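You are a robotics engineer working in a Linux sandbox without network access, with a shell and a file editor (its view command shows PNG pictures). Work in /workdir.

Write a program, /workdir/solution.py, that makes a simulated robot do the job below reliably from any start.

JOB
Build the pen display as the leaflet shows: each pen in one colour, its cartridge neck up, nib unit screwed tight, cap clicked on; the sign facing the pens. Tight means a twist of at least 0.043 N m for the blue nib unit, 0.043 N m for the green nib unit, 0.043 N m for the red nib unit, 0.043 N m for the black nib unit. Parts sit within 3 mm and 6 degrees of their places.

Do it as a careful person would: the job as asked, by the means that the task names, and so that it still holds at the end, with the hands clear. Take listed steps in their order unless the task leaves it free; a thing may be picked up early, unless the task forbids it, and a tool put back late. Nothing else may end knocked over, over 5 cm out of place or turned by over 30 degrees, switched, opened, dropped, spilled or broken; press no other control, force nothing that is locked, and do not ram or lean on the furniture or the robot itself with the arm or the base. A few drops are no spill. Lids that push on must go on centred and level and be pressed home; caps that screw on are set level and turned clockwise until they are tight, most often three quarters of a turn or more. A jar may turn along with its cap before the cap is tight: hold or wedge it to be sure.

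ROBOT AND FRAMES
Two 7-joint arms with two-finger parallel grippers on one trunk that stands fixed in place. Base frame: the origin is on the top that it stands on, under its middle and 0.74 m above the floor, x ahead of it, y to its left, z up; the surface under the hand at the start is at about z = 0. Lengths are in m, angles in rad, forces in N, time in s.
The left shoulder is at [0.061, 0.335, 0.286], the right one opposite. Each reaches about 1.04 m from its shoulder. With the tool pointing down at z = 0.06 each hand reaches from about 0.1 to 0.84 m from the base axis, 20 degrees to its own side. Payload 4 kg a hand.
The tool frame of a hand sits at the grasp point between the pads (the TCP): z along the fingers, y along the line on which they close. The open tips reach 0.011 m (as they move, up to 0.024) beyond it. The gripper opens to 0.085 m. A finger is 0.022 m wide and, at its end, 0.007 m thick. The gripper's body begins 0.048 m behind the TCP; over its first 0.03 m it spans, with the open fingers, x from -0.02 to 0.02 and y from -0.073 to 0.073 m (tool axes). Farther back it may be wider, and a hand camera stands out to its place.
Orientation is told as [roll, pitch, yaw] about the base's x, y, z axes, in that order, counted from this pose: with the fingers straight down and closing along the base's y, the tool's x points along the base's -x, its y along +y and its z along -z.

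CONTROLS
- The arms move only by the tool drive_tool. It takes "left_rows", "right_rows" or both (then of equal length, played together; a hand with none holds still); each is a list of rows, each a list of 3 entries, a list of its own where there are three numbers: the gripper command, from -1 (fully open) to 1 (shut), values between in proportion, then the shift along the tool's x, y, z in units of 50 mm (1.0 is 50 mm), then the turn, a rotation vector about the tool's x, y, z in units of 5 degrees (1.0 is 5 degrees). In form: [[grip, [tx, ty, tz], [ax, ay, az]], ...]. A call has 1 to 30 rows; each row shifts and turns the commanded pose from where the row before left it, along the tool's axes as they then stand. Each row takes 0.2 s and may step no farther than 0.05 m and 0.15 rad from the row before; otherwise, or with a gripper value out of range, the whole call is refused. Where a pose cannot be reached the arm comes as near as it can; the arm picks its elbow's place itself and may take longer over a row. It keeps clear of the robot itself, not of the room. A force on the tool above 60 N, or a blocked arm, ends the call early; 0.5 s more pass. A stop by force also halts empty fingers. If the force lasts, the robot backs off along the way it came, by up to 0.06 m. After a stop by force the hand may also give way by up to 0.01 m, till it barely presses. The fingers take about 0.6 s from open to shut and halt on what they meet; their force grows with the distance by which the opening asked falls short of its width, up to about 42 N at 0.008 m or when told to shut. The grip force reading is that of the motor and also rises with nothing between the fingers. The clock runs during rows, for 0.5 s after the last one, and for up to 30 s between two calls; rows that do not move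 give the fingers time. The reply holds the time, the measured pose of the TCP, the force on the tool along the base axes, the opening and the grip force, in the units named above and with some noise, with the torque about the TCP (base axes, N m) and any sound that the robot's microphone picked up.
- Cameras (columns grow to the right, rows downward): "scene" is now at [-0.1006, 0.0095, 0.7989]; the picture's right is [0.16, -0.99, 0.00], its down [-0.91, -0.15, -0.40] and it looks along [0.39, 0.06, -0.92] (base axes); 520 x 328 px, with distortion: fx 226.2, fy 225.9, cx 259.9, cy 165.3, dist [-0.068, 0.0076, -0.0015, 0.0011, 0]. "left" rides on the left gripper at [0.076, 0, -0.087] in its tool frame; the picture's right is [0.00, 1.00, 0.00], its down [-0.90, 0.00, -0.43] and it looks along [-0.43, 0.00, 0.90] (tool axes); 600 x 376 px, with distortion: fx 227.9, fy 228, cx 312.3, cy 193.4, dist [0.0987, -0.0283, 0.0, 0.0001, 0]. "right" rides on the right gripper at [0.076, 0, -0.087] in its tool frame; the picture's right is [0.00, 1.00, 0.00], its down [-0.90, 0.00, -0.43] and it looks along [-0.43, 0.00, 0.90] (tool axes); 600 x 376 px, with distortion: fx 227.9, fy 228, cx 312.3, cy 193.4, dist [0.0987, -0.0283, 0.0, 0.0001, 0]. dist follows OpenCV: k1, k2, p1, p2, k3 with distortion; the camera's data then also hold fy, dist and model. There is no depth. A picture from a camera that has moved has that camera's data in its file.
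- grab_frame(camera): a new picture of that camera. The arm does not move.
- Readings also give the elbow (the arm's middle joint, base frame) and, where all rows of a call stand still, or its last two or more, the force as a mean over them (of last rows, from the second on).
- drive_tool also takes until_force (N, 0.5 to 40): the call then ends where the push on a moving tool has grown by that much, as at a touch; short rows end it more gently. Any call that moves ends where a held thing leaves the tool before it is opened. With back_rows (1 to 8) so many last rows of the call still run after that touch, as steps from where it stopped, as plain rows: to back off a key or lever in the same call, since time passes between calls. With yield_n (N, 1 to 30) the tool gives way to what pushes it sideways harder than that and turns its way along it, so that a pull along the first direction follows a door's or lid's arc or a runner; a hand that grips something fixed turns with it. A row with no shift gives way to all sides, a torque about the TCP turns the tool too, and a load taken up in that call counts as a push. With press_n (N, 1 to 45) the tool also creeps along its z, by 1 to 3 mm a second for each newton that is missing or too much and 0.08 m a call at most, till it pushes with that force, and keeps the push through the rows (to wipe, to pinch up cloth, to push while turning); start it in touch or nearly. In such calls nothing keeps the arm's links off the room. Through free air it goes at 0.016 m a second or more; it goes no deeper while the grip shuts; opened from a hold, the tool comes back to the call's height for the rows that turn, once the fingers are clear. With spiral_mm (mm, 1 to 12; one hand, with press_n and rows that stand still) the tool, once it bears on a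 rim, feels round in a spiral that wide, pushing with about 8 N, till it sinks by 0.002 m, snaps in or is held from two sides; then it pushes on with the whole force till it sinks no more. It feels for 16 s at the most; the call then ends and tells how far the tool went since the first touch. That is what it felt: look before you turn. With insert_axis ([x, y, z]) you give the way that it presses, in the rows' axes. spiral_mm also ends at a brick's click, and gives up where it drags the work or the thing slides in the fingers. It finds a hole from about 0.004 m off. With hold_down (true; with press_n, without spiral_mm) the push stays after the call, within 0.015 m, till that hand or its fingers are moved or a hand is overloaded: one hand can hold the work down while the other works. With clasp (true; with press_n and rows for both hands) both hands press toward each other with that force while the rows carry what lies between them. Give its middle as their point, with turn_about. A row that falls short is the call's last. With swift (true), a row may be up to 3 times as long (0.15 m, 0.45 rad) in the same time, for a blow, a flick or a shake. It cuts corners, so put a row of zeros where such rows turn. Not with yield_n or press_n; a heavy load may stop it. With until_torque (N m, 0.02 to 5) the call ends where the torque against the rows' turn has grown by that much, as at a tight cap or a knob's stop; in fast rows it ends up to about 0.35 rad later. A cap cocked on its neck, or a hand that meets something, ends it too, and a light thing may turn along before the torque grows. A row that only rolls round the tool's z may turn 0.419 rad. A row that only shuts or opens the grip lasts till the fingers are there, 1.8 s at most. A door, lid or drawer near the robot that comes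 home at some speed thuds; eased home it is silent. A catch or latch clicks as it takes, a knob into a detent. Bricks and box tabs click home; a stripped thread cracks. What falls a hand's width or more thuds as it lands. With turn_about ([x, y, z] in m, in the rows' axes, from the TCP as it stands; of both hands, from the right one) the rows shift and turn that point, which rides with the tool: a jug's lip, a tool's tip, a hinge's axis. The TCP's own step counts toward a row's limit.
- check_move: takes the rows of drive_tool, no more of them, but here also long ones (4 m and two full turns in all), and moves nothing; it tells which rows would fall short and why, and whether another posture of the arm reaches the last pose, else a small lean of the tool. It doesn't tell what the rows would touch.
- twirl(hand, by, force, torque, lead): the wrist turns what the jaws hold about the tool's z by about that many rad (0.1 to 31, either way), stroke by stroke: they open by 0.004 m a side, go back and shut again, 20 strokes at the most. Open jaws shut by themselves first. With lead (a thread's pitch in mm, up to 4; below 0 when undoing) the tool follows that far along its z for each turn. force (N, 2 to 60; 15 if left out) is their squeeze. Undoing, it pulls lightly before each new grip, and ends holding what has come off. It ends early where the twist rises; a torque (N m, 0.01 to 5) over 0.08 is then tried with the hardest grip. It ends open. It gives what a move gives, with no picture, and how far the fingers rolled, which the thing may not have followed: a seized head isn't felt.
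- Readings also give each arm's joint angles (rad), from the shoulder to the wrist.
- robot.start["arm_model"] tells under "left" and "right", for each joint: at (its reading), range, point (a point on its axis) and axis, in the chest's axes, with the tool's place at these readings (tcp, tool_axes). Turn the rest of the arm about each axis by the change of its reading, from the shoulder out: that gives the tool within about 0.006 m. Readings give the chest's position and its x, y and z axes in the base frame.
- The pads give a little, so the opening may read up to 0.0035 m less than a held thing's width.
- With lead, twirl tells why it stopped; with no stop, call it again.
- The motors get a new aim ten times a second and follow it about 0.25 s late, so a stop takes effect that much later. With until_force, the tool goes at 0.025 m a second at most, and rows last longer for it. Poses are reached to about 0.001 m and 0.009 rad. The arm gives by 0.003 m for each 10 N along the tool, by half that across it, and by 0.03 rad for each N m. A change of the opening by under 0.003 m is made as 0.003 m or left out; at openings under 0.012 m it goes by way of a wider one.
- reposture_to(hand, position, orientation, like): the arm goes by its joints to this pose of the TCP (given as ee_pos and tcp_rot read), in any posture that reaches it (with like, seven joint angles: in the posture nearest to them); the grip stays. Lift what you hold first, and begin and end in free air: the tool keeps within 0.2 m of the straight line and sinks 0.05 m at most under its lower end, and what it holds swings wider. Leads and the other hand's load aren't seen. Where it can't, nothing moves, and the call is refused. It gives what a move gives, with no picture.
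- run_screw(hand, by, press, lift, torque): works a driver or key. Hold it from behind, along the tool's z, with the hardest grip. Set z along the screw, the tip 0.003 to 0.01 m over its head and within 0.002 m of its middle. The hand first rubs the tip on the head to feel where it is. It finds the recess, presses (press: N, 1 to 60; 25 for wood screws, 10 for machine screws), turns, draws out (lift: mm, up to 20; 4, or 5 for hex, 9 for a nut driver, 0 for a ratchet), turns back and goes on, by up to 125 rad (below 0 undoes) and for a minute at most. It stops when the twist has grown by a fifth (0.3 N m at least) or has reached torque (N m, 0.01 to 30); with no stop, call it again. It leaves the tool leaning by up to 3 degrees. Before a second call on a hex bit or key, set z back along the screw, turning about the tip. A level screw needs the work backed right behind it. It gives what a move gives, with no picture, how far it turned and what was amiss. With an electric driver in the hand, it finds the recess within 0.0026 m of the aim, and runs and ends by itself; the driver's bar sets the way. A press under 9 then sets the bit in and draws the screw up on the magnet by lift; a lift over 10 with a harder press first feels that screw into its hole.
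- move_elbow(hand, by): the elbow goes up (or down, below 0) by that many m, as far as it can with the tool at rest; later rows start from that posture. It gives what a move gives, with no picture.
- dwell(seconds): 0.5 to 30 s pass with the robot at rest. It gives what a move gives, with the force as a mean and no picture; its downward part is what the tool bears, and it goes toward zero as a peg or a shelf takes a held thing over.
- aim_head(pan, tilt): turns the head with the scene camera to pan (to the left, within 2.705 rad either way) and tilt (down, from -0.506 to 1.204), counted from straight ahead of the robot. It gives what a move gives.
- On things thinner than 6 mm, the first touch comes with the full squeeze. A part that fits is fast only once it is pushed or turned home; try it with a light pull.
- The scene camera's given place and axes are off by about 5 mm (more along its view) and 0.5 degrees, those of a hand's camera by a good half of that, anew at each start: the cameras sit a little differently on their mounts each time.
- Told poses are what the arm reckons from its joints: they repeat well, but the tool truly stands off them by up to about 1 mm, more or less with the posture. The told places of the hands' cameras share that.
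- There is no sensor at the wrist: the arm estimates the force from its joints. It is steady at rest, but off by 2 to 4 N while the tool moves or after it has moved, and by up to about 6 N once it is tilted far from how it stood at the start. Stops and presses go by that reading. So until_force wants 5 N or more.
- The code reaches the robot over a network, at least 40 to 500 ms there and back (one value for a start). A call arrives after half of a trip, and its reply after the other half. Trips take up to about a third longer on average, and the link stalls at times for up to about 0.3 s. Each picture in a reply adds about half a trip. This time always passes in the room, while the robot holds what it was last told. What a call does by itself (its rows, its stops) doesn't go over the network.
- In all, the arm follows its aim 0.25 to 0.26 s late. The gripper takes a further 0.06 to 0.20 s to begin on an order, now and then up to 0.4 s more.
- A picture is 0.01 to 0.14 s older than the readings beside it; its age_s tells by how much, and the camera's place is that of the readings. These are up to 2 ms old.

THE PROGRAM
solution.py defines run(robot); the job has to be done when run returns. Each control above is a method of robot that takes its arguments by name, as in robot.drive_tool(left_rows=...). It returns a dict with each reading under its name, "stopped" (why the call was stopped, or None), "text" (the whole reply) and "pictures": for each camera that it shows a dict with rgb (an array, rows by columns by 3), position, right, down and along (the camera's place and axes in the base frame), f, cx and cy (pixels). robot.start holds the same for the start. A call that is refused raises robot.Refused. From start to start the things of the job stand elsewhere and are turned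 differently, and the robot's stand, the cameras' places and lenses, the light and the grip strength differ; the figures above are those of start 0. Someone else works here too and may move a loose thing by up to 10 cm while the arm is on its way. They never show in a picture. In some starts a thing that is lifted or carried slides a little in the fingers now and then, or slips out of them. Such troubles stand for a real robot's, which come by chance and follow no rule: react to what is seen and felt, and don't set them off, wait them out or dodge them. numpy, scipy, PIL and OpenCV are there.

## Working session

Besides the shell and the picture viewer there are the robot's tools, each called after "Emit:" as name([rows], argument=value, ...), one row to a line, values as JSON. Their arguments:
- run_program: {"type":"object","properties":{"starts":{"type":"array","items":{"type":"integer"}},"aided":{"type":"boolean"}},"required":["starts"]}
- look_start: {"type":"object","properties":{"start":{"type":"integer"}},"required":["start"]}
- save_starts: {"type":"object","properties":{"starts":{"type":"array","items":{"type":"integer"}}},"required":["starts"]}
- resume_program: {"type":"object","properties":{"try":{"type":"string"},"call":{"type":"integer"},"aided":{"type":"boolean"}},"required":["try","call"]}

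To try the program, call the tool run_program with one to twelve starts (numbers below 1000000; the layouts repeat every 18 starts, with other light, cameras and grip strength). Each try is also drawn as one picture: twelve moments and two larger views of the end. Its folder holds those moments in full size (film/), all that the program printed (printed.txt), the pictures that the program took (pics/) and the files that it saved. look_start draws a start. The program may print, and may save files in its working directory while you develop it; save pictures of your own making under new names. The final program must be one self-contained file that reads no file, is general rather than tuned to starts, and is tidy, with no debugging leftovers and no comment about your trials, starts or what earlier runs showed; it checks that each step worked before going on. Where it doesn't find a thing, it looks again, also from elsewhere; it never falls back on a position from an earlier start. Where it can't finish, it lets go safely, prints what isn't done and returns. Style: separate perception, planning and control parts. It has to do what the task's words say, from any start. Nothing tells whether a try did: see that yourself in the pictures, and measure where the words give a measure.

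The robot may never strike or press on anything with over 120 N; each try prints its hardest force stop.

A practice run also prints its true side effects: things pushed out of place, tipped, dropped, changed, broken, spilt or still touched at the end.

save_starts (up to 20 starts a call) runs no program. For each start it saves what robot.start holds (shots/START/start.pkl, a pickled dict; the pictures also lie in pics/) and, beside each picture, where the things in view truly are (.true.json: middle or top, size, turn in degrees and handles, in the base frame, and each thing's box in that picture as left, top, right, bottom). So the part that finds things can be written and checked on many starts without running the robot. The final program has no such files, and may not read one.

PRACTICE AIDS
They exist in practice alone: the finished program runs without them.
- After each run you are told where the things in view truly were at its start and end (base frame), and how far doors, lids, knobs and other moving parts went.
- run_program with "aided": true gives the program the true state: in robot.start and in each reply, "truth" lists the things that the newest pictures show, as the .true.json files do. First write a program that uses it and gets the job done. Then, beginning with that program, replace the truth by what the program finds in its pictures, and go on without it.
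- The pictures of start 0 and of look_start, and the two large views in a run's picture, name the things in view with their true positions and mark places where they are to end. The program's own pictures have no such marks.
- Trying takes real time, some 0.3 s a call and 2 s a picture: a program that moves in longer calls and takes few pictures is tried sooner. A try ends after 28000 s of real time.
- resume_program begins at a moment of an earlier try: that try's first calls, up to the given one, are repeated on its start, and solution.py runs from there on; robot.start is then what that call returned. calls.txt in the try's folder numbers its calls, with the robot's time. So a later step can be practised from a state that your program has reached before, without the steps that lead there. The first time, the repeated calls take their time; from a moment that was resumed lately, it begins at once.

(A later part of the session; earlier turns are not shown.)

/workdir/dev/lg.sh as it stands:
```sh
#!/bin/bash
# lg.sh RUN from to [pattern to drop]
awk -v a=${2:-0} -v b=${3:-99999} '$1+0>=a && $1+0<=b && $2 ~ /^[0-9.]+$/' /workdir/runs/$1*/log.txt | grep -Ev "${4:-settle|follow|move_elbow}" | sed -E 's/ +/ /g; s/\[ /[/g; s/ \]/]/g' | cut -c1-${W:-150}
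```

```bash
cd /workdir; W=200 dev/lg.sh 016_start1/ 60 90 'zzz' | head -40; cat dev/rv.py; cat dev/prelude.py
```

```text
"""run viewer helpers"""
exec(open('/workdir/dev/lib.py').read())
class H:
    def __init__(s,name,pose,gap,joints,model):
        s.name,s.pose,s.gap,s.joints=name,pose,gap,joints; s.side=1 if name=='left' else -1; s.held=None
        s.arm=Arm(model['arm_model'][name],np.array(model['chest position'])); s.home=pose_along([.33,s.side*.3,.36],-Z,X)
class Run:
    def __init__(s,name):
        s.dir=glob.glob(f'/workdir/runs/{name}*')[0]; s.st=pickle.load(open(s.dir+'/state.pkl','rb')); s.V={v[0]:v for v in s.st['views']}
    def scene(s,call,state=None):
        _,cam,pic,hands,snap=s.V[call]; snap=state or snap
        sc=Scene(); hs={n:H(n,*v,s.st['model']) for n,v in hands.items()}; by={t.name:t for t in sc.things}; by.update(hs)
        for n,(place,carrier,seen) in snap['things'].items(): by[n].place,by[n].carrier,by[n].last_seen=place,by.get(carrier),seen
        for n,h in hs.items(): h.held=by.get(snap['hands'][n][3]); h.other=hs['left' if n=='right' else 'right']
        sc.hands=hs; sc.by=by; sc.truth=snap['truth']; return sc
    def view(s,call):
        _,cam,pic,hands,snap=s.V[call]
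        F=sorted(glob.glob(s.dir+'/pics/*.png'),key=lambda f:int(os.path.basename(f).split('_')[0])); n0=os.path.basename(F[0]).split('_')[0]
        F=[f for f in F if not os.path.basename(f).startswith('000_')][-len(s.V):]; f=[F[sorted(s.V).index(call)]]; assert cam in f[0]
        rgb=cv2.imread(f[0])[:,:,::-1].copy(); m=Mount(); m.correction,m.calibrated=s.st['views'][-1][4]['hands'][cam][:2]
        o='left' if cam=='right' else 'right'
        v=View({**pic,'rgb':rgb},m,[hands[cam][:2],hands[o][:2]]); v.rgb=rgb; v.cam=cam; v.call=call; return v
    def show(s,call,at=None,size=60,sc=5,items=None,after=False):
        v=s.view(call); S=s.scene(call,s.st['states'][min(k for k in s.st['states'] if k>=call)] if after else None)
        if items is None: items=[(t.shape,t.pose) for t in S.known() if t.shape is not MAST and (t.centre-v.eye)@axis(v.pose)>0.05]
        im=draw(v,items,sc)
        if at is not None:
            P=S.by[at].centre if isinstance(at,str) and S.by[at].place is not None else S.by[at].last_seen if isinstance(at,str) else at
            x,y=np.clip(v.project(P),size,[600-size,376-size]).astype(int); im=im[(y-size)*sc:(y+size)*sc,(x-size)*sc:(x+size)*sc]
        return label(im,f'{call} {v.cam}')
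if __name__=='__main__' and len(sys.argv)>2 and sys.argv[0].endswith('rv.py'):
    r=Run(sys.argv[1]); at=None if sys.argv[2]=='-' else sys.argv[2]; calls=[int(a) for a in sys.argv[3:]]
    calls=[min(r.V,key=lambda k:(abs(k-c),k)) for c in calls]
    sheet([r.show(c,at,sc=4,size=55) if at else r.show(c,sc=1 if len(calls)>4 else 2 if len(calls)<3 else 1) for c in calls],4 if at else 3 if len(calls)>2 else 1)

# ---------------------------------------------------------------- development hooks
import pickle, time, os, traceback
np.set_printoptions(suppress=True, precision=2, linewidth=200)
cv2.setNumThreads(1)
LOG = open('log.txt', 'w'); DEVS = dict(calls=0, t=0.0, truth={}, views=[], states={}, job=None, t0=time.time())
KN = {BARREL: 'pen barrel', CARTRIDGE: 'ink cartridge', NIB: 'nib unit', CAP: 'pen cap', BOTTLE: 'ink bottle'}
def note(*a):
    LOG.write(f"{DEVS['calls']:4d} {DEVS['t']:6.1f} " + ' '.join(f'{x:.2f}' if isinstance(x, (float, np.floating)) else str(x) for x in a) + '\n'); LOG.flush()
_print = print
def print(*a):
    note('PRINT', *a); _print(f"[{DEVS['calls']}]", *a)
def tname(p): return 'pen sign' if p.kind is SIGN else p.colour + ' ' + KN[p.kind]
def part_error(part, pose):
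    t = DEVS['truth'].get(tname(part)); c = transform(pose, part.shape.centre)
    return f'at {c * 1000} tilt {angle_between(axis(pose), Z) / DEG:.0f}' + (f" err {(c - t['centre']) * 1000} tt {t['tilt']}" if t else '')
def place_change(a, b):
    return f'd{(origin(b) - origin(a)) / MM} r{rotation_of(b @ inverse(a)) / DEG}'
def note_reply(hand, control, reply):
    extra = [l for l in reply['text'].split('\n') if 'heard' in l or 'out of reach' in l]
    st = reply['stopped']
    if extra or control in ('reposture_to', 'move_elbow') or (st and 'as much as was asked' not in st and 'twist' not in st):
        note('  !', hand.name, control, (st or '')[:160], [e[-110:] for e in extra], *([hand.joints, hand.other.joints] if 'reach' in str(extra) and control == 'drive_tool' else []))
def snapshot(job):
    sc = job.scene
    return dict(things={t.name: (t.place, getattr(t.carrier, 'name', None), t.last_seen) for t in sc.things},
                hands={h.name: (h.mount.correction, h.mount.calibrated, h.command, h.held and h.held.name) for h in job.worker.hands},
                fastened=[p.name for p in job.fastened], done=[p.name for p in job.done], clicked=[p.name for p in job.worker.clicked], delivered=[p.name for p in sc.delivered], truth=dict(DEVS['truth']))
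def restore(job, st):
    by = {t.name: t for t in job.scene.things}; by.update({h.name: h for h in job.worker.hands})
    for n, (place, carrier, seen) in st['things'].items():
        by[n].place, by[n].carrier, by[n].last_seen = place, by.get(carrier), seen
    for n, (c, cal, cmd, held) in st['hands'].items():
        h = by[n]; h.mount.correction, h.mount.calibrated, h.command, h.held = c, cal, cmd, by.get(held)
    job.fastened = {by[n] for n in st['fastened']}; job.done = {by[n] for n in st['done']}; DEVS['truth'].update(st['truth'])
    job.worker.clicked = {by[n] for n in st.get('clicked', ())}; job.scene.delivered = {by[n] for n in st.get('delivered', ())}
def dump():
    pickle.dump({k: DEVS[k] for k in ('views', 'states', 'model')}, open('state.pkl', 'wb'))
def checkpoint(job):
    DEVS['states'][DEVS['calls']] = snapshot(job); dump()
    if STOP and STOP(job): raise SystemExit
def resumed(job):
    DEVS['job'] = job
    if RESUME:
        restore(job, pickle.load(open(RESUME[0], 'rb'))['states'][RESUME[1]]); DEVS['calls'] = RESUME[1]
    return bool(RESUME)
class watched:
    def __init__(self, robot):
        self.robot, self.start, self.Refused = robot, dict(robot.start), robot.Refused
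        if RESUME:
            m = pickle.load(open(RESUME[0], 'rb'))['model']
            for k in m: self.start.setdefault(k, m[k])
        DEVS['model'] = {k: v for k, v in self.start.items() if k not in ('pictures', 'truth')}
    def __getattr__(self, name):
        def call(**k):
            r = getattr(self.robot, name)(**k); DEVS['calls'] += 1; DEVS['t'] = r.get('time_s', DEVS['t'])
            for t in r.get('truth', ()): DEVS['truth'][t['name']] = t
            if name == 'grab_frame':
                job = DEVS['job']; pic = {a: b for a, b in r['pictures'][k['camera']].items() if a != 'rgb'}
                DEVS['views'].append((DEVS['calls'], k['camera'], pic, {h.name: (h.pose, h.gap, h.joints) for h in job.worker.hands}, snapshot(job)))
            return r
        return call
_run = run
def run(robot):
    try: _run(robot)
    except SystemExit: pass
    except Exception: note(traceback.format_exc()); raise
    finally: dump(); note('real', time.time() - DEVS['t0'], 'cpu', time.process_time())awk: fatal: cannot open file `/workdir/runs/016_start1/*/log.txt' for reading: No such file or directory
```

```bash
cd /workdir && cat dev/src/40_kinematics.py dev/src/42_routes.py
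```

```text
# ======================================================================================================
# Planning
# ======================================================================================================

class Arm:
    """The kinematics of one arm."""

    def __init__(self, model, chest):
        self.rest = np.array(model['at'])
        self.low, self.high = np.array(model['range']).T
        self.points = np.array(model['point']) + chest
        self.axes = unit(model['axis'])
        self.skews = np.array([skew(direction) for direction in self.axes])
        tool_x, _, tool_z = model['tool_axes']
        self.tool = pose_along(np.array(model['tcp']) + chest, tool_z, tool_x)
        self.shoulder = self.points[1]
        self.upper, self.fore = np.linalg.norm(self.points[[3, 5]] - self.points[[1, 3]], axis=1)
        self.hand = np.linalg.norm(origin(self.tool) - self.points[5])
        self.nearest = np.sqrt(self.upper ** 2 + self.fore ** 2 + 2 * self.upper * self.fore * np.cos(self.high[3]))

    def forward(self, joints):
        """The tool's pose, and a point and the direction of each joint's axis."""
        angles = (joints - self.rest)[:, None, None]
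        turns = np.eye(3) + np.sin(angles) * self.skews + (1 - np.cos(angles)) * self.skews @ self.skews
        steps = np.tile(np.eye(4), (7, 1, 1))
        steps[:, :3, :3] = turns
        steps[:, :3, 3] = self.points - np.einsum('nij,nj->ni', turns, self.points)
        frames = np.array(list(itertools.accumulate(steps, np.matmul)))
        points = np.einsum('nij,nj->ni', frames[:, :3, :3], self.points) + frames[:, :3, 3]
        return frames[-1] @ self.tool, points, np.einsum('nij,nj->ni', frames[:, :3, :3], self.axes)

    def track(self, joints, goal):
        """The joints after a small move to the goal, made with the least joint motion; None if it falls short."""
        free = np.ones(7)
        for _ in range(8):
            tool, points, axes = self.forward(joints)
            error = np.r_[origin(goal) - origin(tool), np.cross(tool[:3, :3].T, goal[:3, :3].T).sum(0) / 2]
            if np.abs(error).max() < 0.5 * MM:
                return joints
            jacobian = np.vstack([np.cross(axes, origin(tool) - points).T, axes.T]) * free
            wanted = joints + jacobian.T @ np.linalg.solve(jacobian @ jacobian.T + 1e-6 * np.eye(6), error)
            joints = np.clip(wanted, self.low + 0.02, self.high - 0.02)
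            free = free * (joints == wanted)
        return None

    def follow(self, joints, poses):
        """The joints at each pose of a path; None if the arm can't follow it."""
        postures = []
        for pose in poses:
            ahead = self.track(joints, pose)
            if ahead is None or np.abs(ahead - joints).max() > 0.6:
                return None
            postures.append(joints := ahead)
        return postures

    def highest_elbow(self, wrist):
        reach = np.linalg.norm(wrist - self.shoulder)
        toward = (wrist - self.shoulder) / reach
        along = np.clip((self.upper ** 2 - self.fore ** 2 + reach ** 2) / (2 * reach), -self.upper, self.upper)
        return self.shoulder + along * toward + np.sqrt(self.upper ** 2 - along ** 2) * unit(Z - toward[2] * toward)

    def lean(self, joints):
        """The angle by which the elbow stands off its highest place."""
        _, points, _ = self.forward(joints)
        toward = points[5] - self.shoulder
        return angle_between(np.cross(toward, points[3] - self.shoulder), np.cross(toward, Z))

    def ease(self, tool):
        """How far a pose lies within the arm's reach with its elbow up, in metres; negative outside."""
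        wrist = origin(tool) - self.hand * axis(tool)
        span = wrist - self.shoulder
        reach = np.linalg.norm(span)
        bend = angle_between(wrist - self.highest_elbow(wrist), axis(tool))
        return min(reach - self.nearest - 0.015, self.upper + self.fore - 0.015 - reach,
                   np.linalg.norm(span[:2]) - 0.14, (self.high[5] - 0.12 - bend) * 0.2)


def interpolate(start, goal, step=0.045, turn_step=0.14, winding=0):
    """Poses along a straight line; the tool's z swings the short way, and a winding adds a full roll about it."""
    tilt = swing(axis(start), axis(goal))
    roll = yaw_of(inverse(turn(tilt) @ start) @ goal) + 2 * np.pi * winding
    count = int(max(1, np.ceil(distance(start, goal) / step), np.ceil(np.hypot(np.linalg.norm(tilt), roll) / turn_step)))
    poses = []
    for part in np.arange(1, count + 1) / count:
        pose = turn(tilt * part) @ start @ turn(Z * roll * part)
        pose[:3, 3] = origin(start) + part * (origin(goal) - origin(start))
        poses.append(pose)
    return poses


def looking(eye, target, top):
    """The tool's pose that aims its camera from the eye at the target, the picture's top toward a direction."""
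    along = np.asarray(target, float) - eye
    return pose_along(eye, along, np.cross(along, top)) @ inverse(CAMERA_IN_TOOL)


MARGIN = 12 * MM
TRAVEL_FLOOR = 80 * MM


@functools.cache
def tool_points(gap_mm, fine):
    """Points all over the gripper and the wrist, in the tool's frame; if fine, they lie densely on the fingers."""
    fingers = gripper(gap_mm).hull(3 * MM) if fine else np.zeros((0, 3))
    return np.vstack([fingers[fingers[:, 2] > -10 * MM], gripper(gap_mm).hull(14 * MM), WRIST.hull(25 * MM)])


def swept(poses, points):
    return np.vstack([transform(pose, points) for pose in poses])


def clearances(points, things, reach):
    """The distance of each point from the nearest thing, but no more than the reach."""
    low, high, room = points.min(0), points.max(0), np.full(len(points), reach)
    for thing in things:
        centre = thing.centre
        if np.linalg.norm(centre - np.clip(centre, low, high)) < thing.shape.radius + reach:
            local = transform(inverse(thing.pose), points)
            near = np.all((local > thing.shape.low - reach) & (local < thing.shape.high + reach), axis=1)
            room[near] = np.minimum(room[near], thing.shape.clearance(local[near]))
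    return room


def clearance(points, things, reach):
    return clearances(points, things, reach).min()


def arm_things(hand):
    """A hand's gripper and arm as obstacles."""
    shoulder, elbow, wrist = hand.arm.forward(hand.joints)[1][[1, 3, 5]]
    return [Thing('gripper', gripper(round(hand.gap / MM)), hand.pose), Thing('wrist', WRIST, hand.pose),
            *(Thing('limb', LIMB, pose_along(a, b - a, X + Y)) for a, b in ((shoulder, elbow), (elbow, wrist)))]


def ways(start, goal, home):
    """Paths between two poses, the shortest first: straight, over the top, or by the arm's home, each way round."""
    paths = []
    for winding in (0, 1, -1):
        paths.append(interpolate(start, goal, winding=winding))
        for height in (0.15, 0.2, 0.26, 0.33):
            top, over = (shift(Z * max(0, height - origin(pose)[2])) @ pose for pose in (start, goal))
            if distance(start, top) + distance(goal, over) > 0.015:
                paths.append(joined(start, top) + interpolate(top, over, winding=winding) + joined(over, goal))
        for there in (0, 1, -1):
            paths.append(joined(start, top) + interpolate(top, home, winding=there)
                         + interpolate(home, over, winding=winding) + joined(over, goal))
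    return sorted(paths, key=len)


def joined(start, goal):
    return interpolate(start, goal, 0.04) if distance(start, goal) > 1 * MM else []


def plan_route(hand, goal, then, things):
    """The cost and the poses of a free way to a goal from which the arm can go on through some more poses."""
    start, rival = hand.pose, arm_things(hand.other)
    body = tool_points(round(hand.gap / MM), False)
    if hand.held:
        body = np.vstack([body, transform(hand.held.place, hand.held.shape.hull(14 * MM))])
    if clearance(transform(goal, body), things + rival, MARGIN) < MARGIN:
        return None
    onward = [pose for a, b in zip([goal, *then], then) for pose in interpolate(a, b)]
    best = None
    for path in ways(start, goal, hand.home):
        if best and len(path) > best[0]:
            break
        dense = [pose for a, b in zip([start] + path, path) for pose in interpolate(a, b, 0.024, 0.1)]
        rising = [np.abs(pose - start)[:2].max() < 1e-6 and pose[2, 3] > start[2, 3] for pose in dense]
        dense = dense[rising.index(False) if False in rising else -1:]
        midway = [pose for pose in dense if min(np.hypot(*(pose - end)[:2, 3]) for end in (start, goal)) > 0.04]
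        if midway and swept(midway, body)[:, 2].min() < TRAVEL_FLOOR:
            continue
        postures = hand.arm.follow(hand.joints, path + onward)
        if postures is None or clearance(swept(dense, body), things + rival, MARGIN) < MARGIN * 0.8:
            continue
        limbs = np.vstack([np.linspace(*hand.arm.forward(joints)[1][[3, 5]], 6) for joints in postures[::3]])
        if clearance(limbs, things + rival, 0.06) == 0.06:
            strain = np.abs(postures[len(path) - 1][[0, 2, 4]]).max()
            cost = len(path) + 20 * max(hand.arm.lean(postures[-1]) - 0.3, 0) + 25 * max(strain - 1.3, 0)
            best = min(best or (cost, path), (cost, path), key=lambda route: route[0])
    return best


def awkwardness(hand, tool):
    """A rough cost of going to a pose; infinite where the arm can't take it with its elbow up."""
    outward = origin(tool) - hand.arm.hand * axis(tool) - hand.arm.shoulder
    roll = angle_between(outward * [1, 1, 0], tool[:3, 0] * [1, 1, 0])
    if hand.arm.ease(tool) < 0 or roll > 165 * DEG:
        return np.inf
    return (0.4 * np.linalg.norm(rotation_of(inverse(hand.pose) @ tool)) + 1.5 * max(roll - 120 * DEG, 0)
            + 20 * max(0.04 - hand.arm.ease(tool), 0))


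def outlooks(hand, target, things, height, seen_from=()):
    """Poses from which a hand's camera sees a place from above, from another side than before; the best first."""
    options = []
    for side, lean, more in itertools.product(np.arange(0, 360, 30) * DEG, (0.07, 0.02), (0, 0.05, 0.1)):
        eye = target + lean * heading(side) + (height + more) * Z
        tool = looking(eye, target, heading(side))
        hidden = any(thing.hides(eye, target[None] + 0.01 * Z, 0)[0] for thing in things
                     if thing.clearance(target[None])[0] > 5 * MM)
        alike = max((0.1 - np.linalg.norm((eye - other)[:2]) for other in seen_from), default=0)
        options.append((awkwardness(hand, tool) + 20 * more + 10 * (0.07 - lean) + 3 * hidden + 50 * max(alike, 0), tool))
    return [tool for cost, tool in sorted(options, key=lambda option: option[0]) if cost < np.inf]
```

```bash
cd /workdir && sed -i 's#/workdir/runs/$1\*/log.txt#/workdir/runs/$1/log.txt#' dev/lg.sh && sed -i "s#glob.glob(f'/workdir/runs/{name}\*')\[0\]#f'/workdir/runs/{name}'#" dev/rv.py && W=260 dev/lg.sh 016_start1 0 90 'zzz' | head -40; tail -n +78 runs/016_start1/calls.txt | head -10 | cut -c1-250; echo; W=200 dev/lg.sh 016_start8 0 50 'zzz' | head
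```

```text
 30 53.5 ! right move_elbow ['right hand out of reach, approached as far as the arm can: row 1']
 51 101.3 ! right move_elbow ['right hand out of reach, approached as far as the arm can: row 1']
 53 102.4 calibrate 4 4 0.41 [0.65 -1.62 0.45]
 65 132.8 ! left move_elbow ['left hand out of reach, approached as far as the arm can: row 1']
 67 133.9 calibrate 4 4 0.19 [-3.19 0.47 -1.75]
 69 146.1 ! left move_elbow ['left hand out of reach, approached as far as the arm can: row 1']
 77 158.4 follow rack 0.86 [0.19 0.14 0.27]
 77 158.4 found teal sign 0.74 at [292.46 329.73 60.98] tilt 0 err [-0.54 -0.27 -0.02] tt 0
 77 158.4 found blue barrel 0.67 at [234.57 305.18 49.58] tilt 0 err [-0.43 0.18 0.58] tt 0
 77 158.4 found blue cartridge 0.63 at [182.68 354.9 42.87] tilt 0 err [-0.32 -0.1 -0.13] tt 0
 77 158.4 found green barrel 0.57 at [234.61 404.77 49.28] tilt 0 err [-0.39 -0.23 0.28] tt 0
 77 158.4 found green cartridge 0.73 at [182.61 254.4 43.63] tilt 0 err [-0.39 -0.6 0.63] tt 0
 77 158.4 found red barrel 0.73 at [235. 254.76 49.67] tilt 0 err [-0. -0.24 0.67] tt 0
 77 158.4 found red cartridge 0.64 at [182.61 404.69 42.82] tilt 0 err [-0.39 -0.31 -0.18] tt 0
 77 158.4 found black barrel 0.39 at [234.58 354.88 49.53] tilt 0 err [-0.42 -0.12 0.53] tt 0
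 77 158.4 found black cartridge 0.71 at [182.86 304.78 43.19] tilt 0 err [-0.14 -0.22 0.19] tt 0
 79 164.1 ! left move_elbow ['left hand out of reach, approached as far as the arm can: row 1']
 83 172.2 ! right drive_tool ["hed as far as the arm can: row 13 (row 13: the arm would meet the robot's body; short by 0.005 m and 0.07 rad)"] [-0.11 -0.14 -0.14 2.42 -0.08 1.01 -3.06] [0.53 -0.1 1.27 1.72 0.1 1.46 0.2]
 85 183.3 ! right reposture_to []
 85 183.3 PRINT Setback: the right arm did not get where it was sent.
78 162.2 s drive_tool
79 164.1 s move_elbow
80 166.9 s drive_tool
81 168.1 s dwell
82 168.2 s grab_frame
83 172.2 s drive_tool
84 174.1 s drive_tool
85 183.3 s reposture_to
86 185.3 s drive_tool
87 186.4 s drive_tool

 18 37.5 ! left move_elbow ['left hand out of reach, approached as far as the arm can: row 1']
 29 62.7 ! right move_elbow ['right hand out of reach, approached as far as the arm can: row 1']
 33 68.4 ! right move_elbow ['right hand out of reach, approached as far as the arm can: row 1']
 40 83.7 ! right move_elbow ['right hand out of reach, approached as far as the arm can: row 1']
 42 84.9 PRINT Setback: the stand and the leaflet were not both seen.
```

View /workdir/runs/016_start1/film.png

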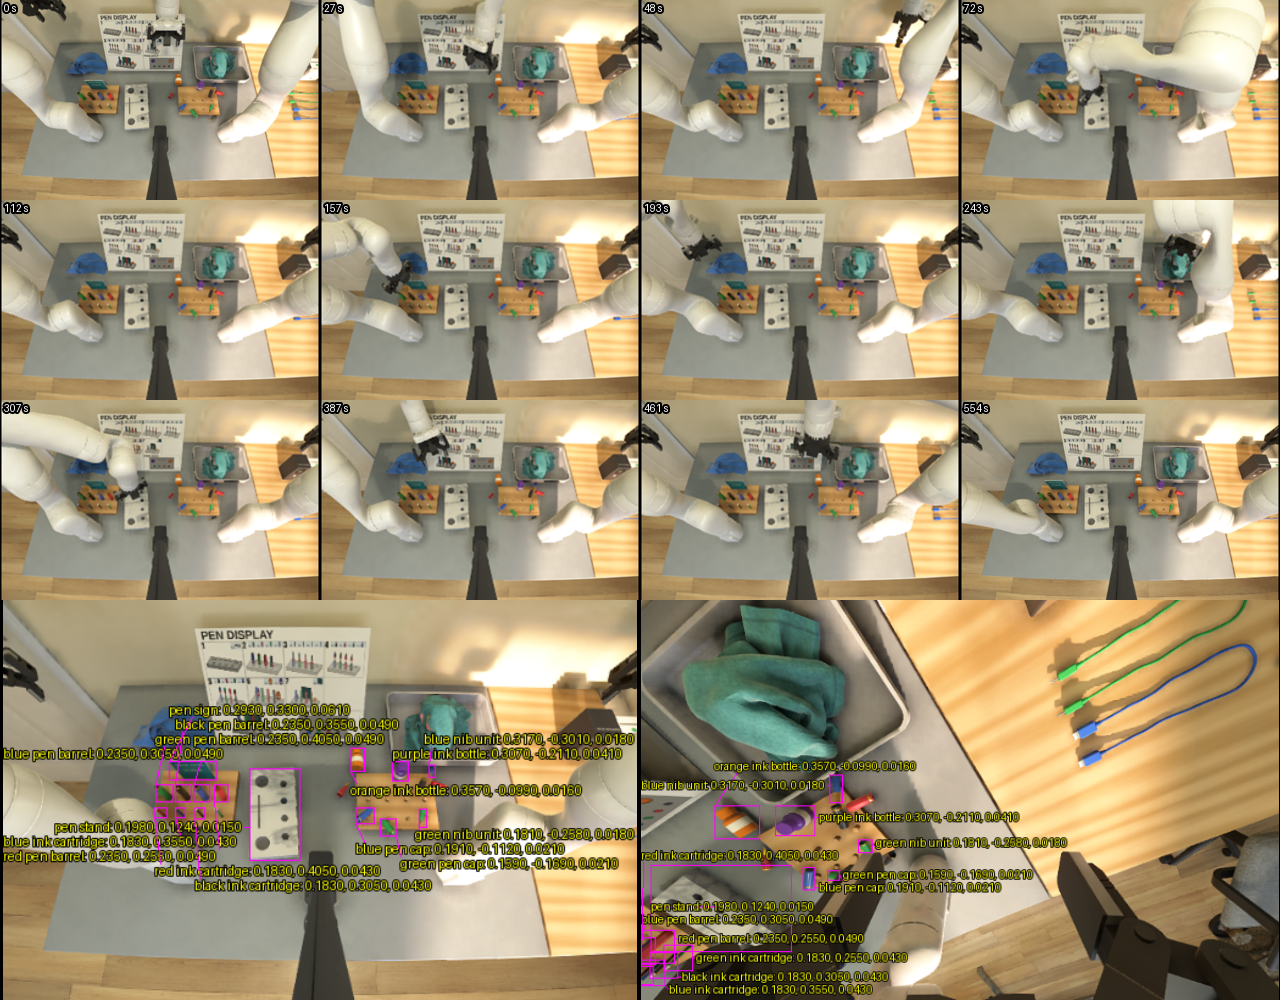

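```bash
cd /workdir && grep -rl check_move runs/*/calls.txt dev | head; for f in $(grep -l check_move runs/*/calls.txt | head -2); do grep -i -A3 -m3 "short\|check" $(dirname $f)/printed.txt | cut -c1-400; done; echo ----; grep -h "  ! " runs/016_*/log.txt | grep -v move_elbow | sed -E 's/ +/ /g' | cut -c1-230 | grep -v "snap\|reposture" | head -50
```

```text
runs/004_start0/calls.txt
runs/006_start0/calls.txt
dev/e2.py
dev/e3.py
----
 83 172.2 ! right drive_tool ["hed as far as the arm can: row 13 (row 13: the arm would meet the robot's body; short by 0.005 m and 0.07 rad)"] [-0.11 -0.14 -0.14 2.42 -0.08 1.01 -3.06] [ 0.53 -0.1 1.27 1.72 0.1 1.46 0.2 ]
 168 355.4 ! right drive_tool ["ed as far as the arm can: row 13 (row 13: the arm would meet the robot's body; short by 0.004 m and 0.052 rad)"] [-0.13 -0.15 -0.15 2.42 -0.08 1.01 -3.06] [-2.13 0.16 -1.46 1.66 0.16 1.47 0.13]
 255 540.4 ! right drive_tool ["ed as far as the arm can: row 13 (row 13: the arm would meet the robot's body; short by 0.004 m and 0.052 rad)"] [-0.14 -0.15 -0.16 2.42 -0.09 1.01 -3.06] [-2.14 0.2 -1.52 1.66 0.2 1.47 0.07]
 494 974.2 ! left drive_tool stopped in row 12 (left hand): the held thing left the tool; the commanded pose is now the measured one ['heard: thud']
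1377 2854.3 ! left drive_tool stopped in row 2 (left hand): it sank and bears again, or is held from two sides; the commanded pose is now the measured one []
 478 948.5 ! left drive_tool ['ached as far as the arm can: row 10 (row 10: the arm would meet the other arm; short by 0.003 m and 0.105 rad)'] [ 1.45 1.18 0.22 0.5 -0.09 1.42 -1.05] [ 0.64 -0.16 1.32 1.72 0.15 1.46 0.13]
 479 951.1 ! left drive_tool [' as far as the arm can: row 6 (row 6: joint 4 at its end (1 is at the shoulder); short by 0.017 m and 0.0 rad)'] [ 1.41 1.24 0.27 0.03 -0.15 1.82 -1.05] [ 0.64 -0.16 1.32 1.72 0.15 1.46 0.13]
 485 967.2 ! left drive_tool ['ached as far as the arm can: row 10 (row 10: the arm would meet the other arm; short by 0.003 m and 0.105 rad)'] [ 1.34 1.2 -0.31 0.47 0.41 1.45 -1.19] [ 0.64 -0.16 1.32 1.72 0.15 1.46 0.13]
 486 969.0 ! left drive_tool ['d as far as the arm can: row 6 (row 6: joint 4 at its end (1 is at the shoulder); short by 0.02 m and 0.0 rad)'] [ 1.4 1.25 -0.28 0.04 0.4 1.8 -1.07] [ 0.64 -0.16 1.32 1.72 0.15 1.46 0.13]
 492 985.1 ! left drive_tool ['ached as far as the arm can: row 10 (row 10: the arm would meet the other arm; short by 0.004 m and 0.122 rad)'] [ 1.41 1.18 0.06 0.48 0.06 1.43 -1.08] [ 0.64 -0.16 1.32 1.72 0.15 1.46 0.13]
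 493 987.3 ! left drive_tool [' as far as the arm can: row 6 (row 6: joint 4 at its end (1 is at the shoulder); short by 0.017 m and 0.0 rad)'] [ 1.4 1.24 0.1 0.04 0.02 1.81 -1.04] [ 0.64 -0.16 1.32 1.72 0.15 1.46 0.13]
 499 1004.8 ! left drive_tool ['ached as far as the arm can: row 10 (row 10: the arm would meet the other arm; short by 0.004 m and 0.122 rad)'] [ 1.41 1.18 0.03 0.48 0.1 1.43 -1.09] [ 0.64 -0.16 1.32 1.72 0.15 1.46 0.13]
 500 1006.9 ! left drive_tool [' as far as the arm can: row 6 (row 6: joint 4 at its end (1 is at the shoulder); short by 0.019 m and 0.0 rad)'] [ 1.4 1.24 0.07 0.04 0.06 1.81 -1.05] [ 0.64 -0.16 1.32 1.72 0.15 1.46 0.13]
 928 1926.8 ! left drive_tool stopped in row 3 (left hand): the held thing left the tool; the commanded pose is now the measured one []
 938 1947.4 ! right drive_tool ["ached as far as the arm can: row 8 (row 8: the arm would meet the robot's body; short by 0.005 m and 0.07 rad)"] [ 1.02 0.8 2.22 2.48 -0.64 1.47 -3.06] [-0.31 -0.02 0.52 1.71 0.01 1.45 0.3 ]
 495 1297.8 ! left drive_tool stopped in row 2 (left hand): it sank and bears again, or is held from two sides; the commanded pose is now the measured one []
1648 3358.6 ! right drive_tool stopped in row 28 (right hand): the arm was blocked (arm near the robot's body); the commanded pose is now the measured one []
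1782 3635.5 ! right drive_tool stopped in row 29 (right hand): the arm was blocked (arm near the robot's body); the commanded pose is now the measured one []
2145 4364.8 ! right drive_tool stopped in row 29 (right hand): the arm was blocked (arm near the robot's body); the commanded pose is now the measured one []
2280 4652.1 ! right drive_tool stopped in row 29 (right hand): the arm was blocked (arm near the robot's body); the commanded pose is now the measured one []
 582 1435.4 ! right drive_tool stopped in row 4 (right hand): the held thing left the tool; the commanded pose is now the measured one ['heard: thud']
1120 2848.2 ! left drive_tool stopped in row 2 (left hand): it sank and bears again, or is held from two sides; the commanded pose is now the measured one []
 129 255.0 ! left drive_tool stopped in row 2 (left hand): it sank and bears again, or is held from two sides; the commanded pose is now the measured one []
 188 340.1 ! left drive_tool stopped in row 2 (left hand): it sank and bears again, or is held from two sides; the commanded pose is now the measured one []
```

```bash
cd /workdir && cat dev/src/20_views.py dev/src/22_edges.py
```

```text
# ======================================================================================================
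# Perception
# ======================================================================================================

@dataclass(eq=False)
class Thing:
    """A thing in the room. Its place is its pose on what carries it, if anything does; None while it isn't known."""
    name: str
    shape: Shape
    place: np.ndarray = None
    carrier: object = None
    kind: Kind = None
    colour: str = None
    last_seen: np.ndarray = None

    @property
    def pose(self):
        return self.place if self.carrier is None else self.carrier.pose @ self.place

    def put(self, pose, carrier=None):
        if pose is not None or self.place is not None:
            self.last_seen = transform(self.pose if pose is None else pose, self.shape.centre)
        self.place, self.carrier = pose if carrier is None else inverse(carrier.pose) @ pose, carrier

    @property
    def centre(self):
        return transform(self.pose, self.shape.centre)

    def clearance(self, points):
        return self.shape.clearance(transform(inverse(self.pose), points))

    def hides(self, eye, points, margin):
        rays, toward = unit(points - eye), self.centre - eye
        near = np.linalg.norm(np.cross(rays, toward), axis=1) < self.shape.radius + margin
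        if near.any():
            local = inverse(self.pose)
            near[near] = self.shape.cast(transform(local, eye), transform(local, points[near]), margin)[1] < 1
        return near


COLOURS = {'blue': (57, 80, 142), 'green': (54, 116, 64), 'red': (161, 50, 53), 'purple': (107, 60, 145),
           'orange': (187, 101, 30), 'gold': (170, 125, 45), 'teal': (40, 105, 115), 'wood': (213, 168, 121),
           'black': (55, 52, 50), 'white': (210, 205, 195), 'grey': (150, 150, 150)}


def balanced(image):
    """The image with its colour cast taken out and its grey surfaces, mostly the table, brought to one level."""
    pixels = image[::4, ::4].reshape(-1, 3)
    top = pixels.max(1)
    grey = pixels[(pixels.min(1) > 0.67 * top) & (top > 0.6 * np.median(top)) & (top < 250)]
    if len(grey) < 100:
        return image
    return image * np.float32(140 / np.median(grey.mean(1)) / np.median(grey / grey.mean(1, keepdims=True), axis=0))


def shade(image, material):
    levels = np.log(image + 8) - np.log(np.float32(COLOURS[material]) + 8)
    brightness = levels @ np.float32([1 / 3] * 3)
    tint = levels - brightness[..., None]
    return brightness * {'black': -0.6, 'white': 0.3}.get(material, 0) - np.sqrt((tint * tint) @ np.float32([1] * 3))


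def likeness(image, material):
    """For each pixel, how much more it looks like a material than the table and the wood do."""
    return shade(image, material) - shade(np.float32([COLOURS['grey'], COLOURS['wood']]), material).max()


def softened(difference):
    return difference / (np.abs(difference) + 0.1)


class Mount:
    """How a hand camera truly sits, against where the robot says it does."""

    def __init__(self):
        self.correction = np.eye(4)
        self.calibrated = False


class View:
    """A hand camera's picture, with the tools' poses and openings at that time; the first tool carries it."""

    def __init__(self, picture, mount, tools):
        self.told = pose_along(picture['position'], picture['along'], picture['right'])
        self.mount, self.tools = mount, tools
        self.focal = np.array([picture['f'], picture.get('fy', picture['f'])])
        self.middle = np.array([picture['cx'], picture['cy']])
        self.distortion = np.array(picture.get('dist', np.zeros(5)), float)
        self.image = balanced(cv2.GaussianBlur(picture['rgb'].astype(np.float32), (0, 0), 0.6))
        self.masks, self.maps = {}, {}

    @property
    def pose(self):
        return self.told @ self.mount.correction

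    @property
    def eye(self):
        return origin(self.pose)

    def project(self, points):
        local = transform(inverse(self.pose), points)
        flat = np.clip(local[..., :2] / np.maximum(local[..., 2:], 1e-4), -1.6, 1.6)
        x, y = flat[..., 0], flat[..., 1]
        k1, k2, p1, p2, k3 = self.distortion
        square = np.minimum(x * x + y * y, 2.6)
        gain = 1 + square * (k1 + square * (k2 + square * k3)) + 2 * p1 * y + 2 * p2 * x
        return (flat * gain[..., None] + square[..., None] * [p2, p1]) * self.focal + self.middle

    @property
    def open_mask(self):
        """The pixels that no gripper covers."""
        calibrated = self.mount.calibrated
        if calibrated not in self.masks:
            covered = np.zeros(self.image.shape[:2], np.uint8)
            for index, (tool, gap) in enumerate(self.tools):
                for piece in gripper(round(gap / MM)).pieces + (WRIST.pieces if index else []):
                    points = transform(tool, (piece.corners[:, None] + piece.corners[None]).reshape(-1, 3) / 2)
                    points = points[(points - self.eye) @ axis(self.pose) > 0.02]
                    if len(points) > 2:
                        cv2.fillConvexPoly(covered, cv2.convexHull(np.round(self.project(points)).astype(np.int32)), 1)
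            covered[[0, -1]] = covered[:, [0, -1]] = 1
            reach = 5 if calibrated else 25
            self.masks[calibrated] = 1 - cv2.dilate(covered, np.ones((reach, reach), np.uint8)).astype(np.float32)
        return self.masks[calibrated]

    def sees(self, points, others=(), margin=1.5 * MM):
        seen = sample(self.open_mask, self.project(points)) > 0.99
        for thing in others:
            seen[seen] = ~thing.hides(self.eye, points[seen], margin)
        return seen

    def likeness(self, material):
        if material not in self.maps:
            self.maps[material] = likeness(self.image, material)
        return self.maps[material]


def sample(image, pixels):
    """An image's values at any array of pixel positions; zero outside it."""
    flat = pixels.reshape(-1, 2).astype(np.float32)
    padded = np.zeros((len(flat) // 1024 + 1, 1024, 2), np.float32)
    padded.reshape(-1, 2)[:len(flat)] = flat
    values = cv2.remap(image, padded, None, cv2.INTER_LINEAR)
    return values.reshape(-1, *image.shape[2:])[:len(flat)].reshape(pixels.shape[:-1] + image.shape[2:])


def contrast(inner, outer, beyond):
    """For each edge, a mix of red, green and blue that is high on its inner side and blind to shadows outside."""
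    inside = unit(np.reshape([COLOURS[name] for name in inner], (-1, 3)))
    outside = unit(np.reshape([COLOURS.get(name, seen) for name, seen in zip(outer, beyond)], (-1, 3)))
    outside[inner == 'wood'] = unit(COLOURS['grey'])
    lighter = np.isin(inner, ('white', 'grey')) * (outer == '') + 1.0 * (outer == 'black') - 1.0 * (inner == 'black')
    return unit(inside - outside * np.sum(inside * outside, axis=1, keepdims=True) + lighter[:, None] * 0.4)


@dataclass
class Edges:
    """Model points on edges, how far off the picture shows each edge, and how that changes as the point moves."""
    points: np.ndarray
    slopes: np.ndarray
    offsets: np.ndarray
    found: np.ndarray

    def rows(self, pivot):
        return np.c_[self.slopes, np.cross(self.points - pivot, self.slopes)]

    def weights(self, reach):
        weights = self.found / (1 + (self.offsets / max(0.5, reach / 4)) ** 2)
        return weights / (0.4 ** 2 * (1 + weights.sum() / 60))


def measure_edges(view, shape, pose, reach, others):
    """Looks for a shape's edges within so many pixels of where a pose puts them."""
    eye = transform(inverse(pose), view.eye)
    pixel = np.linalg.norm(eye - shape.centre) / view.focal[0]
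    points, across, inner, outer = shape.outline(eye, 0.7 * pixel)
    points, across = transform(pose, points), across @ pose[:3, :3].T
    seen = view.sees(points, others)
    points, across, inner, outer = points[seen], across[seen], inner[seen], outer[seen]
    pixels = view.project(points)
    jacobian = (view.project(points[:, None] + 1e-5 * np.eye(3)) - pixels[:, None]) / 1e-5
    along = np.einsum('nk,nkj->nj', np.cross(across, points - view.eye), jacobian)
    normals = unit(along[:, ::-1] * [1, -1])
    normals *= np.sign(np.einsum('nk,nkj,nj->n', across, jacobian, normals))[:, None]
    steps = np.arange(-reach - 1, reach + 1.01, 0.5)
    profiles = sample(view.image, pixels[:, None] + steps[:, None] * normals[:, None])
    levels = np.einsum('nsc,nc->ns', profiles, contrast(inner, outer, profiles[:, -1]))
    drops, steps = levels[:, :-2] - levels[:, 2:], steps[1:-1]
    peaks = (drops[:, 1:-1] >= drops[:, :-2]) & (drops[:, 1:-1] >= drops[:, 2:])
    merit = np.where(peaks, drops[:, 1:-1], 0) * np.exp(-0.5 * (steps[1:-1] / reach) ** 2)
    best, index = merit.argmax(1) + 1, np.arange(len(points))
    before, peak, after = (drops[index, best + k] for k in (-1, 0, 1))
    offsets = steps[best] + 0.25 * np.clip((after - before) / np.maximum(2 * peak - before - after, 1e-6), -1, 1)
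    return Edges(points, np.einsum('nkj,nj->nk', jacobian, normals), offsets, merit.max(1, initial=0) > 3)


def nudged(pose, pivot, change):
    return shift(pivot + change[:3]) @ turn(change[3:]) @ shift(-pivot) @ pose


def slack(sideways, upward, tilt, yaw):
    """Standard deviations of a pose, from millimetres and degrees."""
    return np.array([sideways * MM, sideways * MM, upward * MM, tilt * DEG, tilt * DEG, yaw * DEG])


ON_TABLE = slack(30, 0.3, 0.05, 20)


def fit(views, shape, pose, sigmas, others=(), reaches=(4, 2.5, 1.5, 1.5), frames=None):
    """Refines a pose on the edges in some views; gives it and the share of the edges that agree.

    With frames, one for each view, the pose is counted in the frame and the shape moves with it.
    """
    frames = frames or [np.eye(4)] * len(views)
    pivot, change, agreeing = transform(pose, shape.centre), np.zeros(6), []
    for reach in reaches:
        normal, pull = np.diag(sigmas ** -2.0), -change / sigmas ** 2
        agreeing = []
        for view, frame in zip(views, frames):
            edges = measure_edges(view, shape, frame @ nudged(pose, pivot, change), reach, others)
            rows = edges.rows(transform(frame, pivot + change[:3])) @ np.kron(np.eye(2), frame[:3, :3])
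            weighted = rows.T * edges.weights(reach)
            normal, pull = normal + weighted @ rows, pull + weighted @ edges.offsets
            agreeing += list(edges.found & (np.abs(edges.offsets) < 1))
        change = change + np.linalg.solve(normal, pull)
    return nudged(pose, pivot, change), sum(agreeing) / max(len(agreeing), 12)


def calibrate(mount, views, stands):
    """Fits the camera's mount and the stand's pose together, given the stand's pose as each view has it."""
    sigmas = np.r_[slack(30, 0.5, 0.05, 20), slack(4, 4, 0.5, 0.5)]
    measured = [measure_edges(view, STAND, stand, 1.5, ()) for view, stand in zip(views, stands)]
    in_camera = [inverse(view.pose) @ stand for view, stand in zip(views, stands)]
    start, first = mount.correction, shift(origin(stands[0]) * [1, 1, 0]) @ turn(Z * yaw_of(stands[0]))
    change = np.zeros(12)
    for _ in range(4):
        normal, pull = np.diag(sigmas ** -2.0), -change / sigmas ** 2
        joint = nudged(first, origin(first), change[:6])
        for view, edges, stand, relative in zip(views, measured, stands, in_camera):
            as_seen = transform(stand @ inverse(relative) @ inverse(view.pose) @ joint @ inverse(stand), edges.points)
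            rows = np.c_[edges.rows(origin(first)), -edges.rows(view.eye) @ np.kron(np.eye(2), view.pose[:3, :3])]
            weighted = rows.T * edges.weights(1.5)
            normal = normal + weighted @ rows
            pull = pull + weighted @ (edges.offsets + np.sum(edges.slopes * (edges.points - as_seen), axis=1))
        change = change + np.linalg.solve(normal, pull)
        mount.correction = start @ nudged(np.eye(4), np.zeros(3), change[6:])
    return nudged(first, origin(first), change[:6])


MAP_STEP = 3 * MM
MAP_X, MAP_Y = np.arange(0, 0.78, MAP_STEP), np.arange(-0.81, 0.66, MAP_STEP)


def map_points(height):
    x, y = np.meshgrid(MAP_X, MAP_Y, indexing='ij')
    return np.stack([x, y, np.full_like(x, height)], axis=-1)


def edge_map(views, height, mix):
    """The mean direction of the steps in brightness or colour on a level plane, as a vector for each map cell."""
    points = map_points(height)
    total, count = np.zeros(points.shape[:2] + (2,), np.float32), np.zeros(points.shape[:2], np.float32)
    for view in views:
        pixels = view.project(points)
        seen = cv2.erode(sample(view.open_mask, pixels), np.ones((3, 3)))
        level = cv2.GaussianBlur(sample(view.image, pixels) @ np.float32(mix), (0, 0), 0.7)
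        slope = np.stack(np.gradient(level), axis=-1)
        total += slope / np.hypot(np.linalg.norm(slope, axis=-1), 7)[..., None] * seen[..., None]
        count += seen
    return cv2.GaussianBlur(total / (count[..., None] + 0.5), (0, 0), 0.8)


def match_marks(views, shape, yaws, count=3):
    """The poses on the table at which a shape's level marks best match the pictures, with scores, the best first."""
    points, along = shape.edges[:2]
    level = (np.abs(along[:, 2]) < 0.01) & (points[:, 2] < 0.1)
    points, inward = points[level], np.cross(Z, along[level])
    heights, layers = np.unique(points[:, 2].round(4), return_inverse=True)
    mix = contrast(shape.materials[:1], shape.materials[-1:], [COLOURS['grey']])[0]
    maps = np.concatenate([edge_map(views, height, mix) for height in heights], axis=-1)
    half = int(np.linalg.norm(points[:, :2], axis=1).max() / MAP_STEP) + 1
    maps = np.pad(maps, ((half, half), (half, half), (0, 0))).transpose(2, 0, 1).copy()
    best, best_yaw = np.full((len(MAP_X), len(MAP_Y)), -np.inf), np.zeros((len(MAP_X), len(MAP_Y)))
    for yaw in yaws:
        cells = np.round(transform(turn(Z * yaw), points) / MAP_STEP).astype(int) + half
        score = np.zeros(best.shape, np.float32)
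        for (i, j, _), layer, direction in zip(cells, layers, transform(turn(Z * yaw), inward) / len(points)):
            for k in (0, 1):
                score = cv2.scaleAdd(maps[2 * layer + k, i:i + len(MAP_X), j:j + len(MAP_Y)], direction[k], score)
        best_yaw[score > best] = yaw
        best = np.maximum(best, score)
    peaks = sorted(map(tuple, np.argwhere(best == ndimage.maximum_filter(best, 25))), key=lambda cell: -best[cell])
    return [(shift([MAP_X[i], MAP_Y[j], 0]) @ turn(Z * best_yaw[i, j]), float(best[i, j])) for i, j in peaks[:count]]
```

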